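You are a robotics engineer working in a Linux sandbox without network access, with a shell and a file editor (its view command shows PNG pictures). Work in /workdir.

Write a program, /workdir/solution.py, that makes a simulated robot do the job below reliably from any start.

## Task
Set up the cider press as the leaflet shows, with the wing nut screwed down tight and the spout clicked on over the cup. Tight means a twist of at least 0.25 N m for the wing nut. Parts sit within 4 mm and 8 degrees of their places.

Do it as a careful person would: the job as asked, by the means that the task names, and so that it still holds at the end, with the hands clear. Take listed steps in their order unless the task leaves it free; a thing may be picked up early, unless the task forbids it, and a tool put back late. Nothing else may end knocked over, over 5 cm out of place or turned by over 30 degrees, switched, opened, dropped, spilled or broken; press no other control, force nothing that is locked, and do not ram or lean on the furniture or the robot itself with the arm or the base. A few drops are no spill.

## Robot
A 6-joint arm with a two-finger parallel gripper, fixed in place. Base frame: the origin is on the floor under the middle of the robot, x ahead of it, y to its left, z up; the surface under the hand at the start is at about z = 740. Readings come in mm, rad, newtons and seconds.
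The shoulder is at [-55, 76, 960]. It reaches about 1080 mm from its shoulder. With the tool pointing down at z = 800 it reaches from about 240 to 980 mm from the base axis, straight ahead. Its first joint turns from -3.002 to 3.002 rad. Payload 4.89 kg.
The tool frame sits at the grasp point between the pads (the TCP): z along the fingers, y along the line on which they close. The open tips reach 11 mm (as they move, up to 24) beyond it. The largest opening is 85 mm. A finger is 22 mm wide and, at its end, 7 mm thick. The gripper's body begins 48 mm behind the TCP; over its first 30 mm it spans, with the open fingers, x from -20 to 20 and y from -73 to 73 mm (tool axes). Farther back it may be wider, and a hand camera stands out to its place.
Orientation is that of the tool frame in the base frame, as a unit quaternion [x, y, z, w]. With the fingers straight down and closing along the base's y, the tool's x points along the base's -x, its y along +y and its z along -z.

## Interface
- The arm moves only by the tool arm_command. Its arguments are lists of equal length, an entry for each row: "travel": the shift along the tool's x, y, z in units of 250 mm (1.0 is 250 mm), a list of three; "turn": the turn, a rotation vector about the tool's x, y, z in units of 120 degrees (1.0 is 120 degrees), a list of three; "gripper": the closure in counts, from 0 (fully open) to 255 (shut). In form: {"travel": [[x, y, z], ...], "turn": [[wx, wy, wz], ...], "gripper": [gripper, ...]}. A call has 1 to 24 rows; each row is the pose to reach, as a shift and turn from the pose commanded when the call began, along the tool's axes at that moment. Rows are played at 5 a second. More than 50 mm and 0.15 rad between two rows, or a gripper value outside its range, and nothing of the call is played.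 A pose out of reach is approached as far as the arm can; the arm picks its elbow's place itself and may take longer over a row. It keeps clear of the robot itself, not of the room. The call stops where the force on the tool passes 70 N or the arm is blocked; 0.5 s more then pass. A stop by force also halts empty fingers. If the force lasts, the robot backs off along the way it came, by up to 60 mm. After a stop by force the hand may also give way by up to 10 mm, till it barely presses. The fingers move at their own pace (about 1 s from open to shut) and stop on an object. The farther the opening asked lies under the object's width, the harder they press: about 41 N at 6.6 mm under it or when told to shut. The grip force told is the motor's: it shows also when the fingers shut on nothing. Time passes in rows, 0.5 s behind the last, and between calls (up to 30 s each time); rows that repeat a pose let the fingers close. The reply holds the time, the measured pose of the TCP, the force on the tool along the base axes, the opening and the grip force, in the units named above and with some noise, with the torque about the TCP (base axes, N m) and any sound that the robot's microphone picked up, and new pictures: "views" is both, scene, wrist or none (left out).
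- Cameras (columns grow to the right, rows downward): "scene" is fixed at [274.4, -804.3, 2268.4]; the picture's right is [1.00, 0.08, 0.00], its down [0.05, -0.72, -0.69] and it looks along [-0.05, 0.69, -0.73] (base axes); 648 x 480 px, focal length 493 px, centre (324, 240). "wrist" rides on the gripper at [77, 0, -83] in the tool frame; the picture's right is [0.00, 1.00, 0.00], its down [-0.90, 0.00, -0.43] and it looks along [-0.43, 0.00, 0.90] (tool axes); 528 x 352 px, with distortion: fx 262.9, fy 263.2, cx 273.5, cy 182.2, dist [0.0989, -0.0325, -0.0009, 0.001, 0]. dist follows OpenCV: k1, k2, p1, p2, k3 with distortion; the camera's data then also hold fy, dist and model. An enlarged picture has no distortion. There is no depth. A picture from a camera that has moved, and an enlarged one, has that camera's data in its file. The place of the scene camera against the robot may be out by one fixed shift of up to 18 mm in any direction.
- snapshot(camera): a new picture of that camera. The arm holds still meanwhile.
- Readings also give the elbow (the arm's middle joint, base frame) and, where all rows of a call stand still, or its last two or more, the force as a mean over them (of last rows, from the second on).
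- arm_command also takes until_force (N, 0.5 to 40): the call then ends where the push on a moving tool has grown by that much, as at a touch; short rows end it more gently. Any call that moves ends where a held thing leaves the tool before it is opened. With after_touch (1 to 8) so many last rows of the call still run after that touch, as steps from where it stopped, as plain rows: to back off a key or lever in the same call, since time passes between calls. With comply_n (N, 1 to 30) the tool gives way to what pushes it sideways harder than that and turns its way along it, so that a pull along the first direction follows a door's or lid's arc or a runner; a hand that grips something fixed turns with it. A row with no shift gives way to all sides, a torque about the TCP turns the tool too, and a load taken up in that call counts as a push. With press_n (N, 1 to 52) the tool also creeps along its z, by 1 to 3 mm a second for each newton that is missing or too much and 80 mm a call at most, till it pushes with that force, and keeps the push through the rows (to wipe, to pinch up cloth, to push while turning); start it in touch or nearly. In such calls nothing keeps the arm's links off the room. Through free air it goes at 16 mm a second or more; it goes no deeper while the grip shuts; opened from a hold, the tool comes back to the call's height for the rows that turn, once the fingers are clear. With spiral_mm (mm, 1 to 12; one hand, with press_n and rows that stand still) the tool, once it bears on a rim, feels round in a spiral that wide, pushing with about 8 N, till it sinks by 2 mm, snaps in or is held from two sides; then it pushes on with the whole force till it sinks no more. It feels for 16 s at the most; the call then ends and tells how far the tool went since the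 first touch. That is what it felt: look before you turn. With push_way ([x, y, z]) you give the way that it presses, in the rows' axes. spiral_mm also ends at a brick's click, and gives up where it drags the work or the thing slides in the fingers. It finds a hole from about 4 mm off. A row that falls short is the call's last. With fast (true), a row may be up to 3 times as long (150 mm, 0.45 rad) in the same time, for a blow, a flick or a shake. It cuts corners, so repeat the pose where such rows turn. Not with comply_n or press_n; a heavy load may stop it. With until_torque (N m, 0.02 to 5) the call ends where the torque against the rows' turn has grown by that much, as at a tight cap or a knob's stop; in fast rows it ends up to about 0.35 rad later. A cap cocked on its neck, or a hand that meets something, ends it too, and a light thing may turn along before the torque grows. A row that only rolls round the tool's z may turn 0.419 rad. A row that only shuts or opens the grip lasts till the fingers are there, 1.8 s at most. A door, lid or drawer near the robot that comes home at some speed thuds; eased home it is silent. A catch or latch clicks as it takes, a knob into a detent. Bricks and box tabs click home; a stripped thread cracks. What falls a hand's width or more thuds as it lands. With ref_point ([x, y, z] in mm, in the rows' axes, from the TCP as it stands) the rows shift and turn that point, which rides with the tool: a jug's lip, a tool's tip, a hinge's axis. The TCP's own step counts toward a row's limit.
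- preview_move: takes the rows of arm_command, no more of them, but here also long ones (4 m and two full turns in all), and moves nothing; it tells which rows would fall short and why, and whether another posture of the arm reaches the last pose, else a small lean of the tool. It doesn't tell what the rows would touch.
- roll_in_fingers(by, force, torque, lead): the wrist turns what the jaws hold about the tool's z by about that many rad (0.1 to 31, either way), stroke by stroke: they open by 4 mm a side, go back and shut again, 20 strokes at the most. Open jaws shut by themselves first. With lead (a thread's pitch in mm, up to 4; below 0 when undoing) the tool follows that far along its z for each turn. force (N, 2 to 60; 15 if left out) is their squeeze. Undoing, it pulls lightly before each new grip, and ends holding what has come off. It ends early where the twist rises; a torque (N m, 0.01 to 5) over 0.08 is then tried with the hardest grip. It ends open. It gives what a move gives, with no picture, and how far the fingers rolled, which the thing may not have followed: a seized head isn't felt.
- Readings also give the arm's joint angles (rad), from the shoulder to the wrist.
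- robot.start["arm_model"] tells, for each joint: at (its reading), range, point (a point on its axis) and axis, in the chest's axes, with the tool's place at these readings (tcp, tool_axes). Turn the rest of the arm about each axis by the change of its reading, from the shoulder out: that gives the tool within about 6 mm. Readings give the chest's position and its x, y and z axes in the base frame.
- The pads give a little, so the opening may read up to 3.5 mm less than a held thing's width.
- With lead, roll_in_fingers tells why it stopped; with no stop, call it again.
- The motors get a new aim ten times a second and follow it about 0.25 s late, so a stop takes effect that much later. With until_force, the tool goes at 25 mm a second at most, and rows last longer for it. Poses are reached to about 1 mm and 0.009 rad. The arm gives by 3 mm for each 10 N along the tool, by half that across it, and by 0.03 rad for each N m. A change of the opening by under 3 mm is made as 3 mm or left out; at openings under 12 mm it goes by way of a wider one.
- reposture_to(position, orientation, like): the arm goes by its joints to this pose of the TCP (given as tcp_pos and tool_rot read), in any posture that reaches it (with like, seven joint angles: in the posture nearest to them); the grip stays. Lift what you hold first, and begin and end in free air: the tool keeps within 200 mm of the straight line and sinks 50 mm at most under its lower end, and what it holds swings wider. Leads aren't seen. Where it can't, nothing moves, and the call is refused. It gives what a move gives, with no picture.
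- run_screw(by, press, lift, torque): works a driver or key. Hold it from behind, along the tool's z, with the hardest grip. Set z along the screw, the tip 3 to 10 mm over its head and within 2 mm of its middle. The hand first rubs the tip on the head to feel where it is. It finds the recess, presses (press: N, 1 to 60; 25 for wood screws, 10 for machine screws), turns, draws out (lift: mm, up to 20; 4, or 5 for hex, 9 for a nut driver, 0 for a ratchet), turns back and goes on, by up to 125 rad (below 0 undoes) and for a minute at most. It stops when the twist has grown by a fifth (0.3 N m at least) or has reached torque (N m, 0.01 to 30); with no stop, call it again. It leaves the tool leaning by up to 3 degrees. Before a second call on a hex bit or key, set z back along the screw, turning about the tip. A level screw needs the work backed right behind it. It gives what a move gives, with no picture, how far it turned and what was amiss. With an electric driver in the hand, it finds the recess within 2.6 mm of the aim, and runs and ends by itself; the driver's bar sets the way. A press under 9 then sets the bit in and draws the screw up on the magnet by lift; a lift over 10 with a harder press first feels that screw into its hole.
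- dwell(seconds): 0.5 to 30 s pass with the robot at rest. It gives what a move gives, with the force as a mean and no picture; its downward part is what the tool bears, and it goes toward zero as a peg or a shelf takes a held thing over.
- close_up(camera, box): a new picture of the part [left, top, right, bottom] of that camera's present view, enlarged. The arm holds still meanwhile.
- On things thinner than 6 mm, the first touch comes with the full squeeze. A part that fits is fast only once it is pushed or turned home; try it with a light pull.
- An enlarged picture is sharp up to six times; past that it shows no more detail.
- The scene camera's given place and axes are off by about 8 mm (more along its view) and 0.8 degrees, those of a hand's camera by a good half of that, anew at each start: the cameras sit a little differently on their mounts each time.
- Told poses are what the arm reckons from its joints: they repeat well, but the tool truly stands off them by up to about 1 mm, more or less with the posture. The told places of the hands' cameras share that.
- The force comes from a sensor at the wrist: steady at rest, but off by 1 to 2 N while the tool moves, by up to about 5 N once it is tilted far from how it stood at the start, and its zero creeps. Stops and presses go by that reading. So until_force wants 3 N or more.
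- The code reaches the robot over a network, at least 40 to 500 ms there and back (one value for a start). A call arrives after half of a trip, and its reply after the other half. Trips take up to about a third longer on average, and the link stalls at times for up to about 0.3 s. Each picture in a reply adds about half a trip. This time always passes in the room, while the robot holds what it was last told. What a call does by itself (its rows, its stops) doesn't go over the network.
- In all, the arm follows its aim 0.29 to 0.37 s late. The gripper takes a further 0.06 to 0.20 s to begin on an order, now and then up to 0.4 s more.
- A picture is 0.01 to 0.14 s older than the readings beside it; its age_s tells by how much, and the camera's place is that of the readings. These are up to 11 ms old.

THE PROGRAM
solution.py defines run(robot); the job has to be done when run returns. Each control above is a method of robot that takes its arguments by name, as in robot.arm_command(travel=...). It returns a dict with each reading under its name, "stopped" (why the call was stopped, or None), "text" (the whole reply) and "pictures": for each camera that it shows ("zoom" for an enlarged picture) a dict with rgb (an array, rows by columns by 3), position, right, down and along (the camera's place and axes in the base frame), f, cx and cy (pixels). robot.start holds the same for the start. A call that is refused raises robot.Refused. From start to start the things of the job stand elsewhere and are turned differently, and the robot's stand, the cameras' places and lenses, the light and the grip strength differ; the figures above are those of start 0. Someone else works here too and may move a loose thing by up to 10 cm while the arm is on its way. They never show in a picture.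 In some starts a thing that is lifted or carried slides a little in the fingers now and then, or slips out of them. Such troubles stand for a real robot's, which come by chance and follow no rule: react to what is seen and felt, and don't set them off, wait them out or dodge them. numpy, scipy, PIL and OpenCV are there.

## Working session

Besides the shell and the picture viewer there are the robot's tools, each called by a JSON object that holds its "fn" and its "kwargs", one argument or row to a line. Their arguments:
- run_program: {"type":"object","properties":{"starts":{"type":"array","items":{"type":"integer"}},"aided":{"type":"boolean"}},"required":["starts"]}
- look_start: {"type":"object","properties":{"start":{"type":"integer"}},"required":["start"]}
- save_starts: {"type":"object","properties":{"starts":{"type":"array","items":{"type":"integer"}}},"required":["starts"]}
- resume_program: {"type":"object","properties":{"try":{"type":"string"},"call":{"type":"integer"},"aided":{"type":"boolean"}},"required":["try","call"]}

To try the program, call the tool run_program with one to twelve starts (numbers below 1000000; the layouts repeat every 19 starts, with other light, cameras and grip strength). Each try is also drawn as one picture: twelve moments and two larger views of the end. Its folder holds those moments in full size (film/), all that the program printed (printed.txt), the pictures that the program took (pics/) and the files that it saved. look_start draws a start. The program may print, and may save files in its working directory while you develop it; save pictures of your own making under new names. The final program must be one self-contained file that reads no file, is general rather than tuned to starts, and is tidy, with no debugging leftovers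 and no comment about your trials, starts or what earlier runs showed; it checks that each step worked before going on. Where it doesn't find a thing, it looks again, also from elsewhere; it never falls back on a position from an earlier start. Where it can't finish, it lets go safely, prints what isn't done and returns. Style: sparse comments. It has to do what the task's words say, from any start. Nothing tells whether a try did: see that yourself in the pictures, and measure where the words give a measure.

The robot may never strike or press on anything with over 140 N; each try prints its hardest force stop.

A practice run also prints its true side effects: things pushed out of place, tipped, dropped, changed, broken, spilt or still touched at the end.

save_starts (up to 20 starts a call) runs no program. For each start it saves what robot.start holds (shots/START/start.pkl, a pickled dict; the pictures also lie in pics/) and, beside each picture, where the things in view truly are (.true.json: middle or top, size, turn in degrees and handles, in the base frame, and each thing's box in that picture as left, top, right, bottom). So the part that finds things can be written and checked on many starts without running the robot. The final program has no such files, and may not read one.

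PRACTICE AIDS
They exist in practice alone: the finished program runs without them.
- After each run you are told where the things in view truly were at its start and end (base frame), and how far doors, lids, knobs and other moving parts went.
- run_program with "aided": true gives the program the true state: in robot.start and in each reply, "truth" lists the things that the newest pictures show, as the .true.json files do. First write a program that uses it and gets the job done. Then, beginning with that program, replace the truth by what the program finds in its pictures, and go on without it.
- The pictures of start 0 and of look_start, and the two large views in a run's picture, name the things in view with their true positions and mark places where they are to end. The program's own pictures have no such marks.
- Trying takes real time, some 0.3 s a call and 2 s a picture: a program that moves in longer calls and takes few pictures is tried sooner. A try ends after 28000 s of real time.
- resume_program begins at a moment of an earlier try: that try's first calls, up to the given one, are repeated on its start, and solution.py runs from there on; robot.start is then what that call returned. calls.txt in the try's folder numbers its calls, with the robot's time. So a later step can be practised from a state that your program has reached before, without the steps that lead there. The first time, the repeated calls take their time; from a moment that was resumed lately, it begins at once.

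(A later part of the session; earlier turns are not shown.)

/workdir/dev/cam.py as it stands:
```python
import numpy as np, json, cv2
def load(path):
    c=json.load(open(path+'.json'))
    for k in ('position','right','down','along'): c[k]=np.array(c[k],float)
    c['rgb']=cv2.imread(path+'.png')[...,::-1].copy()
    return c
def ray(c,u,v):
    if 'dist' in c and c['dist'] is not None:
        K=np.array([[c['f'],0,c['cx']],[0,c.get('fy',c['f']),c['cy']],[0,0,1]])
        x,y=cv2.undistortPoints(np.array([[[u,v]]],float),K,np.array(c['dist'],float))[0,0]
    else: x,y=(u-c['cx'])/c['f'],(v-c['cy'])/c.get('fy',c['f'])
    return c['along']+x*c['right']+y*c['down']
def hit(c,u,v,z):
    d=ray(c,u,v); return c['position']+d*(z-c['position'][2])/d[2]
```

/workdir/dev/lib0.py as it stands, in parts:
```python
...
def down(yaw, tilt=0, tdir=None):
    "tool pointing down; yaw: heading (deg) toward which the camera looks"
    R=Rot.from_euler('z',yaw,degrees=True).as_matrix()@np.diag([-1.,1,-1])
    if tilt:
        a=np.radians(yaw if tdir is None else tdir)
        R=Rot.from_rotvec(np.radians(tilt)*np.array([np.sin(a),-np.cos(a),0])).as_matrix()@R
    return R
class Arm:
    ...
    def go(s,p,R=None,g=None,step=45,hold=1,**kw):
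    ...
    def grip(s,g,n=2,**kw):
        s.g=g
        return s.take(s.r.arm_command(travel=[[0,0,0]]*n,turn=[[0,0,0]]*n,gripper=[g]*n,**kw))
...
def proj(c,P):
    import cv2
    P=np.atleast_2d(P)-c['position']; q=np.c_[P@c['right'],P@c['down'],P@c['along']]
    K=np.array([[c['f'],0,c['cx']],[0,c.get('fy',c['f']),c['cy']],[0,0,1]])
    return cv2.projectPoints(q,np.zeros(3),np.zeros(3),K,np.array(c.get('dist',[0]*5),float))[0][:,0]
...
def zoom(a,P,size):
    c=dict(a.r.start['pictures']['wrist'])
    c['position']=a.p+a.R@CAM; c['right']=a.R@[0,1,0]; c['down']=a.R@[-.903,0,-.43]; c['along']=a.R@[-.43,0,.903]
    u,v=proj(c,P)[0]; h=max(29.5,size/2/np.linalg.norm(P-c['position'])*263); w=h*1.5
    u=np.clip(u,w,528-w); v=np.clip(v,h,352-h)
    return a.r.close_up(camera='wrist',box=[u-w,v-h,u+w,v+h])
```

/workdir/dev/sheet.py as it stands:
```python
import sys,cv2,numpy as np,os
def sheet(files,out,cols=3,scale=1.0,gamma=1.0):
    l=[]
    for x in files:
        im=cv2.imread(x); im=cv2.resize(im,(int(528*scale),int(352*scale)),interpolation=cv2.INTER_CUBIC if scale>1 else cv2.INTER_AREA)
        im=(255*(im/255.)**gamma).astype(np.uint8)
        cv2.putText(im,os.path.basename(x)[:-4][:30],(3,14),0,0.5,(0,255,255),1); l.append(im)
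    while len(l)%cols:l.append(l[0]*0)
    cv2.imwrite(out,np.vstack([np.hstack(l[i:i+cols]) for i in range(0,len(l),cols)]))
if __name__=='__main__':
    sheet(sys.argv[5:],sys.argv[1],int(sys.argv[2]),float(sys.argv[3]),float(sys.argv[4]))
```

View /workdir/pics/a.png

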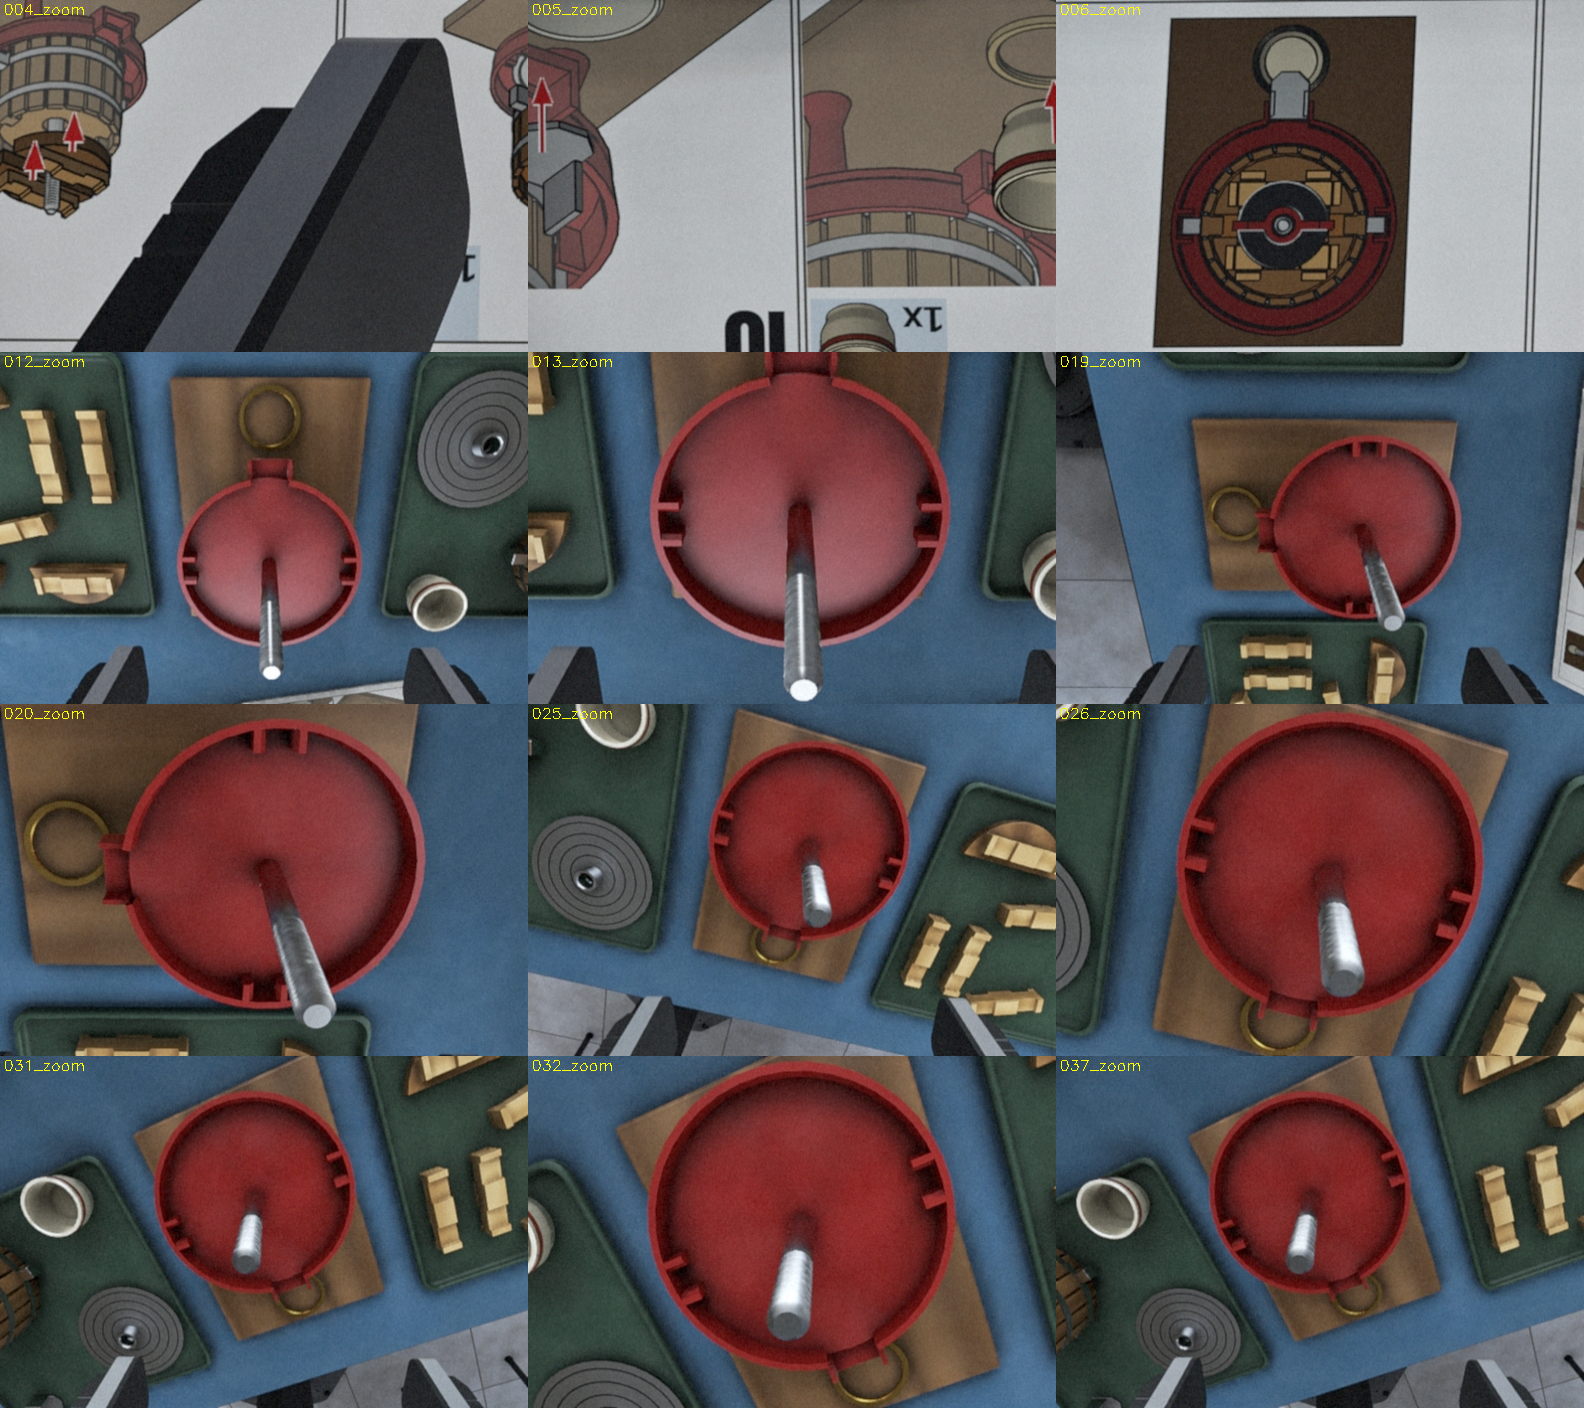

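View /workdir/pics/b.png

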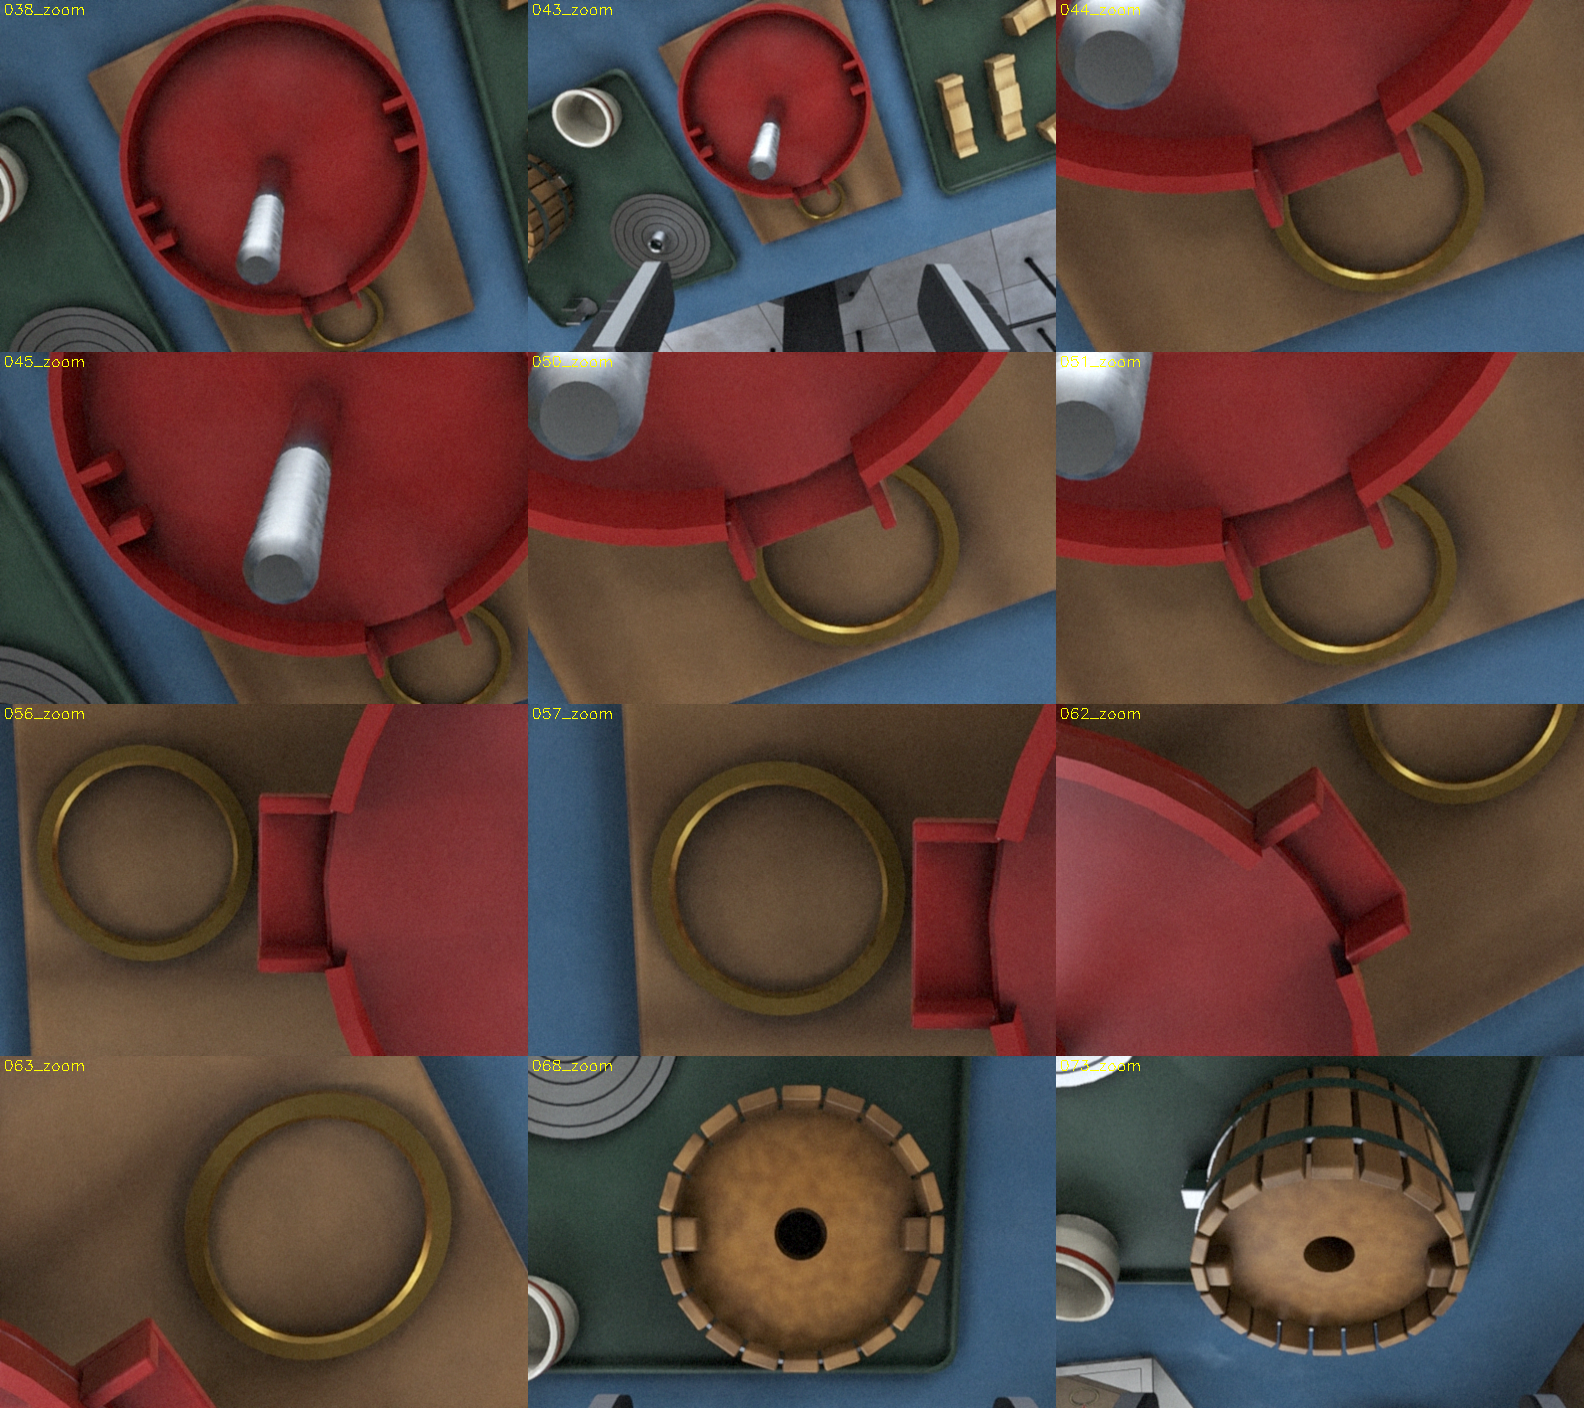

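View /workdir/pics/c.png

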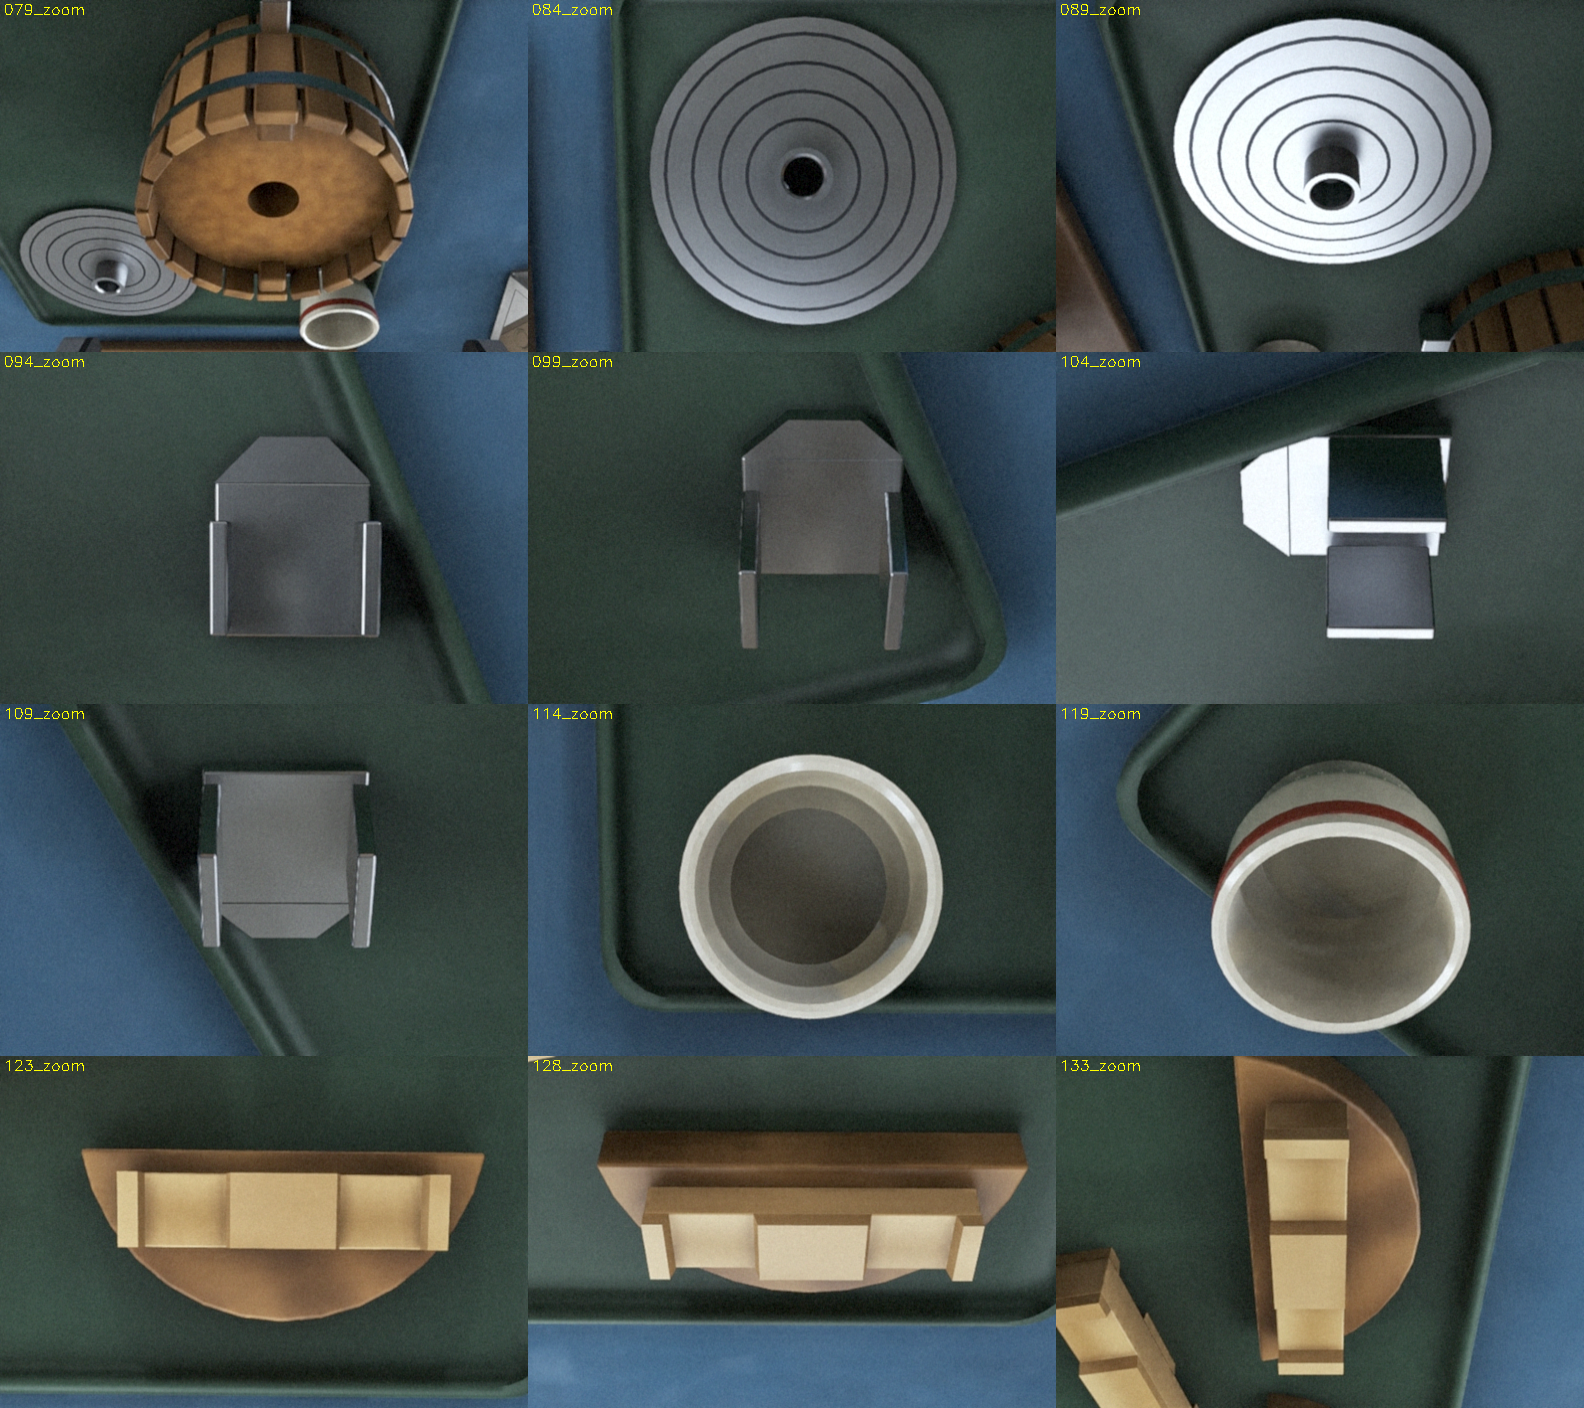

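View /workdir/pics/d.png

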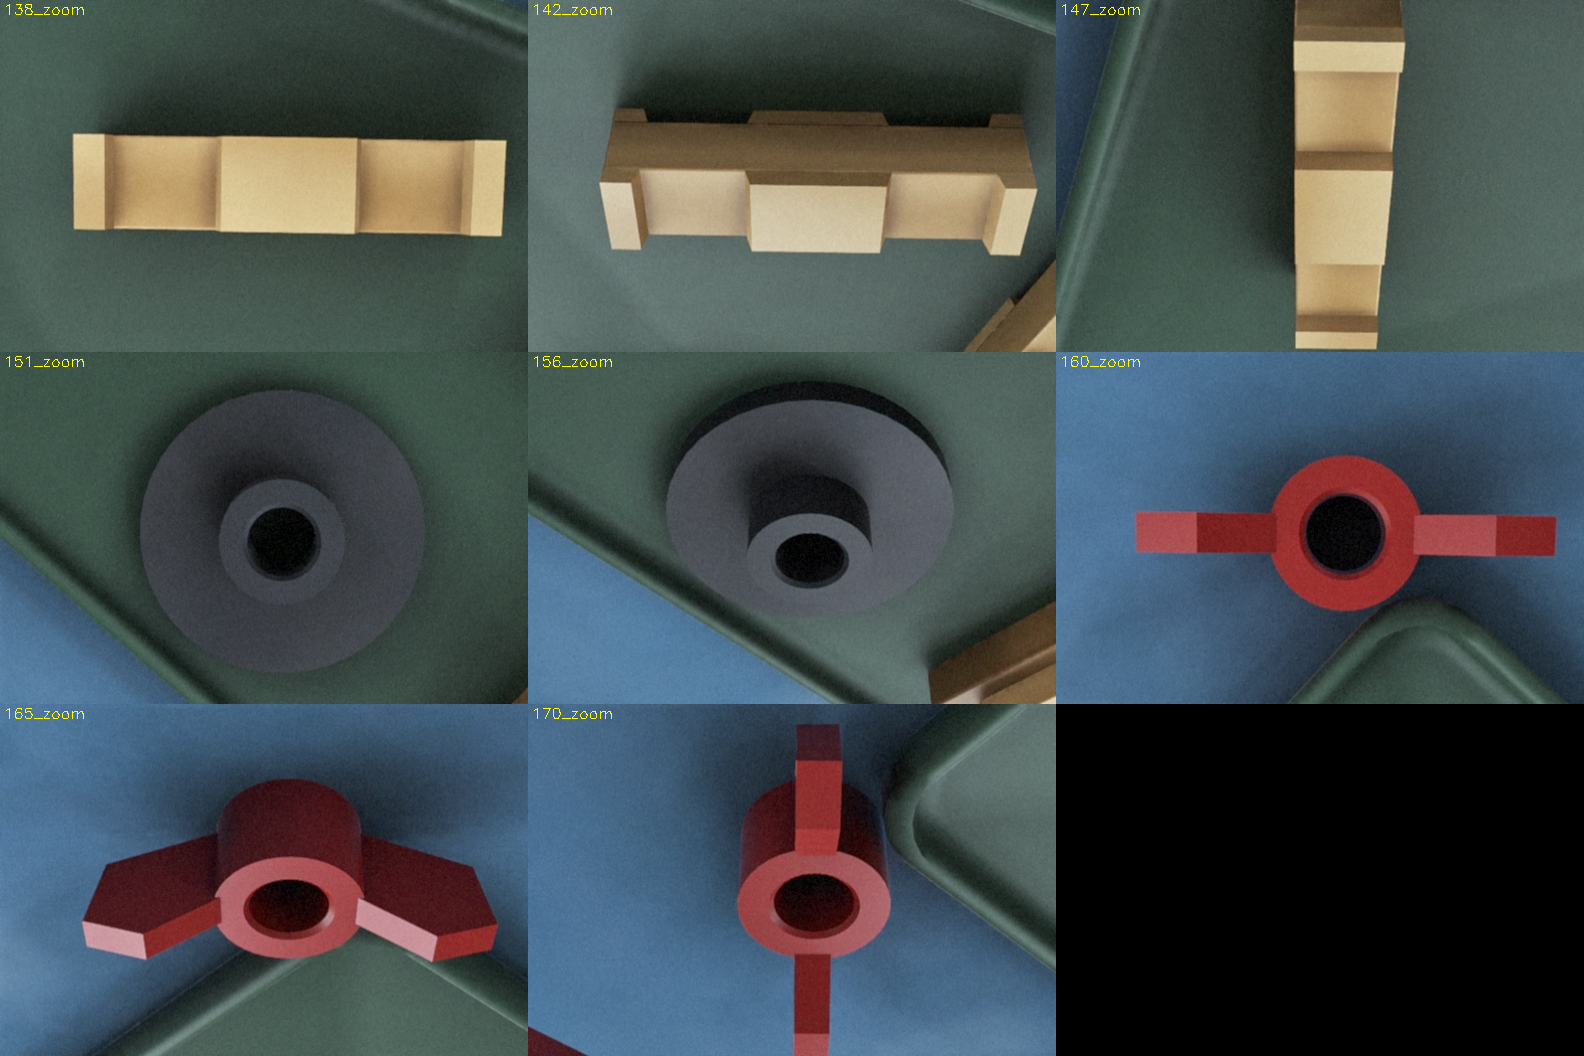

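```bash
cd /workdir; cat > /tmp/a.py <<'E'
import sys; sys.path.insert(0,'/workdir/dev')
from cam import *
np.set_printoptions(precision=1,suppress=True)
D='runs/004_start0/pics/%03d_zoom'
c,s_=np.cos(np.radians(-45)),np.sin(np.radians(-45))
R=np.array([[c,-s_,0],[s_,c,0],[0,0,1]])
def tri(*obs,o=(614,317,740),R=R):
    A=np.zeros((3,3));b=np.zeros(3)
    for n,u,v in obs:
        cam=load(D%n); d=ray(cam,u%528,v%352); d/=np.linalg.norm(d); M=np.eye(3)-np.outer(d,d); A+=M; b+=M@cam['position']
    return R.T@(np.linalg.solve(A,b)-o)
print('post top',tri((13,803,689),(20,316,1016),(26,1342,980),(32,788,1324)))
print('board corner',tri((12,171,378),(19,1211,589)), tri((12,370,378),(19,1192,420)))
print('ring c',tri((12,269,417),(19,1238,513),(56,145,853),(63,318,1225)))
print('seat front top',tri((56,260,795),(62,1317,767)),tri((56,260,971),(62,1410,926)))
print('rim end',tri((56,332,809),(56+6,1257,826)),tri((56,352,811),(62,1261,867)))
print('slot tip',tri((13,682,506),(20,257,752),(26,1451,897)))
for n,p in ((13,(651,512)),(13,(950,512)),(13,(661,512))):
    for z in (815,820,825): print(z,R.T@(hit(load(D%n),p[0]%528,p[1]%352,z)-(614,317,740)))
E
python3 /tmp/a.py; python3 dev/sheet.py pics/a.png 2 1.9 0.7 runs/004_start0/pics/{013,045,057,062}_zoom.png
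```

```text
post top [  0.   32.6 222.9]
board corner [  78.2 -118.4   28.4] [ -88.6 -116.9   24.7]
ring c [ -2.5 -88.4  17.3]
seat front top [-10.7 -53.5  -3.7] [  4.8 -66.  121.7]
rim end [ -8.5 -35.6  15.1] [-10.4 -33.8  33.5]
slot tip [ 15.1  27.6 109. ]
815 [76.8 29.8 75. ]
820 [75.5 27.7 80. ]
825 [74.3 25.5 85. ]
815 [-88.3  30.3  75. ]
820 [-86.9  28.2  80. ]
825 [-85.5  26.   85. ]
815 [71.3 29.8 75. ]
820 [70.1 27.7 80. ]
825 [68.9 25.6 85. ]
```

View /workdir/pics/a.png

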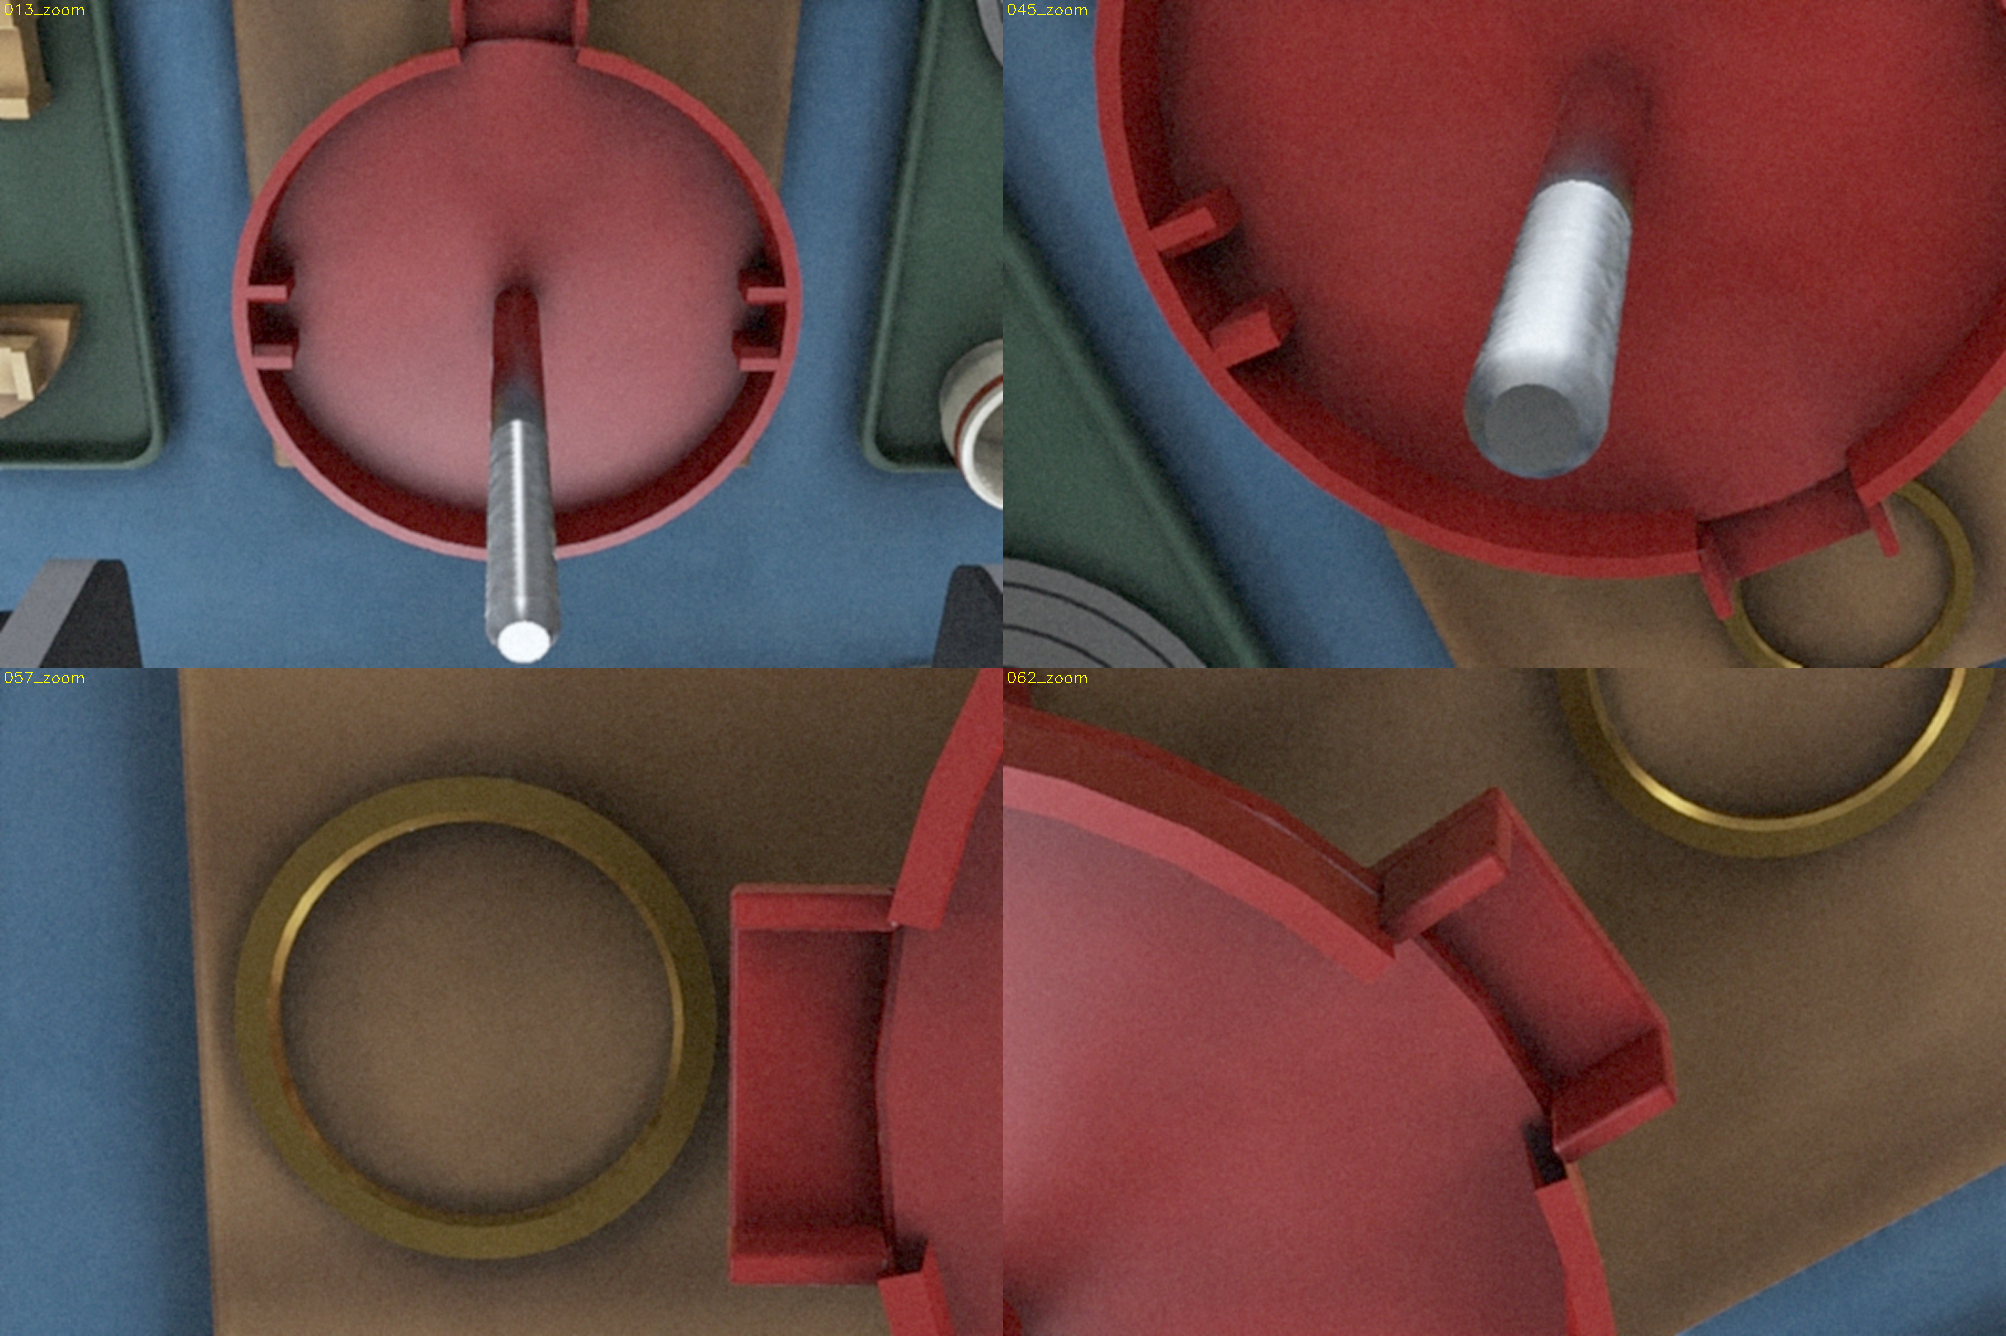

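```bash
cd /workdir; cat > solution.py <<'E'
import sys; sys.path.insert(0,'/workdir/dev')
from lib0 import *
def run(robot):
    a=Arm(robot)
    c=robot.start['pictures']['scene']
    P=np.array([700,-330,1120.])
    d=P-c['position']; h=np.degrees(np.arctan2(d[1],d[0])); el=np.degrees(np.arcsin(d[2]/np.linalg.norm(d)))
    print(h,el)
    def shot(off,size):
        Q=a.p+a.R@np.array(off); u,v=proj(c,Q)[0]; hh=size/2/np.linalg.norm(Q-c['position'])*c['f']
        robot.close_up(camera='scene',box=[u-hh*1.35,v-hh,u+hh*1.35,v+hh]); print(a.last['tcp_pos'],a.last['tool_rot'],a.last['gripper_width'])
    a.go(P,down(h-90,el,h),hold=3); shot([0,0,-90],260); shot([0,0,-30],130)
    a.go(P,down(h,el,h),hold=3); shot([0,0,-90],260)
    a.go(P,down(h-180,el,h),hold=3); shot([0,0,-90],260)
    a.grip(170,3);shot([0,0,-30],130)
    a.grip(200,3);shot([0,0,-30],130)
    for g in (0,20,60,100,140,180,200,220,240,255):
        a.grip(g,3,views='wrist' if g in(0,200,255) else 'none'); print(g,a.last['gripper_width'],a.last['grip_force'],a.last['clock'])
E
```

```text
(no output)
```

{"fn": "run_program", "kwargs": {
  "starts": [2]
}}

```text
start 2: the program ran to its end; ended at 46 s after 22 calls; force stops 0; side effects: none; picture: runs/005_start2/film.png
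truly, at the start (base frame, mm): cider press stand middle [649.0, 352.0, 852.0], turned -45.0 degrees; drain plate middle [456.0, 449.0, 756.0], turned -45.0 degrees; apple pulp basket middle [447.0, 617.0, 783.0], turned -45.0 degrees; half board middle [853.0, 264.0, 760.0], turned -45.0 degrees; half board middle [949.0, 167.0, 760.0], turned -45.0 degrees; press block middle [725.0, 198.0, 757.0], turned 45.0 degrees; press block middle [759.0, 164.0, 757.0], turned 45.0 degrees; press block middle [968.0, 38.0, 751.0], turned 33.0 degrees; press block middle [835.0, 115.0, 757.0], turned 56.0 degrees; pressure plate middle [907.0, 80.0, 756.0], turned -45.0 degrees; cider cup middle [564.0, 529.0, 766.0], turned -45.0 degrees; wing nut middle [815.0, -56.0, 756.0], turned -160.0 degrees; juice spout middle [370.0, 553.0, 758.0], turned 132.0 degrees
truly, at the end (base frame, mm): cider press stand middle [649.0, 352.0, 852.0], turned -45.0 degrees; drain plate middle [456.0, 449.0, 756.0], turned -45.0 degrees; apple pulp basket middle [447.0, 617.0, 783.0], turned -45.0 degrees; half board middle [853.0, 264.0, 760.0], turned -45.0 degrees; half board middle [949.0, 167.0, 760.0], turned -45.0 degrees; press block middle [725.0, 198.0, 757.0], turned 45.0 degrees; press block middle [759.0, 164.0, 757.0], turned 45.0 degrees; press block middle [968.0, 38.0, 751.0], turned 33.0 degrees; press block middle [835.0, 115.0, 757.0], turned 56.0 degrees; pressure plate middle [907.0, 80.0, 756.0], turned -45.0 degrees; cider cup middle [564.0, 529.0, 766.0], turned -45.0 degrees; wing nut middle [815.0, -56.0, 756.0], turned -160.0 degrees; juice spout middle [370.0, 553.0, 758.0], turned 132.0 degrees
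102.09357955677895 -17.75239322866627
[699.9, -329.8, 1120.0] [-0.104, 0.983, -0.153, 0.015] 85.1
[699.9, -329.8, 1120.0] [-0.104, 0.983, -0.153, 0.015] 85.1
[700.1, -330.2, 1119.9] [0.768, -0.622, 0.123, 0.095] 85.1
[699.7, -330.1, 1119.5] [0.619, 0.769, -0.098, 0.122] 85.1
[699.7, -330.0, 1119.6] [0.619, 0.769, -0.098, 0.122] 28.8
[699.7, -330.0, 1119.6] [0.619, 0.769, -0.098, 0.122] 18.8
0 85.1 0.1 27.1
20 79.2 0.0 29.5
60 65.2 0.1 31.5
100 52.1 0.1 33.5
140 38.1 0.0 35.5
180 25.2 0.0 37.6
200 17.9 0.1 39.6
220 12.0 0.0 41.8
240 3.9 0.1 43.8
255 0.0 30.9 45.8
```

```bash
cd /workdir; ls runs/005_start2/pics/*.png; python3 -c "
import cv2,numpy as np,glob
f=sorted(glob.glob('runs/005_start2/pics/*zoom.png'))+sorted(glob.glob('runs/005_start2/pics/*wrist.png'))[1:]
l=[cv2.resize(cv2.imread(x),(648,480)) for x in f]
im=np.vstack([np.hstack(l[i:i+3]) for i in (0,3,6)])
cv2.imwrite('pics/a.png',(255*(im/255.)**0.6).astype(np.uint8))
"; cat runs/005_start2/calls.txt
```

```text
runs/005_start2/pics/000_scene.png
runs/005_start2/pics/000_wrist.png
runs/005_start2/pics/002_zoom.png
runs/005_start2/pics/003_zoom.png
runs/005_start2/pics/006_zoom.png
runs/005_start2/pics/010_zoom.png
runs/005_start2/pics/013_zoom.png
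runs/005_start2/pics/015_zoom.png
runs/005_start2/pics/016_wrist.png
runs/005_start2/pics/024_wrist.png
runs/005_start2/pics/028_wrist.png
1 2.8 s arm_command
2 3.3 s close_up
3 4.0 s close_up
4 8.5 s arm_command
5 9.1 s close_up
6 15.3 s arm_command
7 17.6 s arm_command
8 18.1 s close_up
9 20.9 s arm_command
10 21.4 s close_up
11 23.6 s arm_command
12 24.0 s close_up
13 27.1 s arm_command
14 29.5 s arm_command
15 31.5 s arm_command
16 33.5 s arm_command
17 35.5 s arm_command
18 37.6 s arm_command
19 39.6 s arm_command
20 41.8 s arm_command
21 43.8 s arm_command
22 45.8 s arm_command
```

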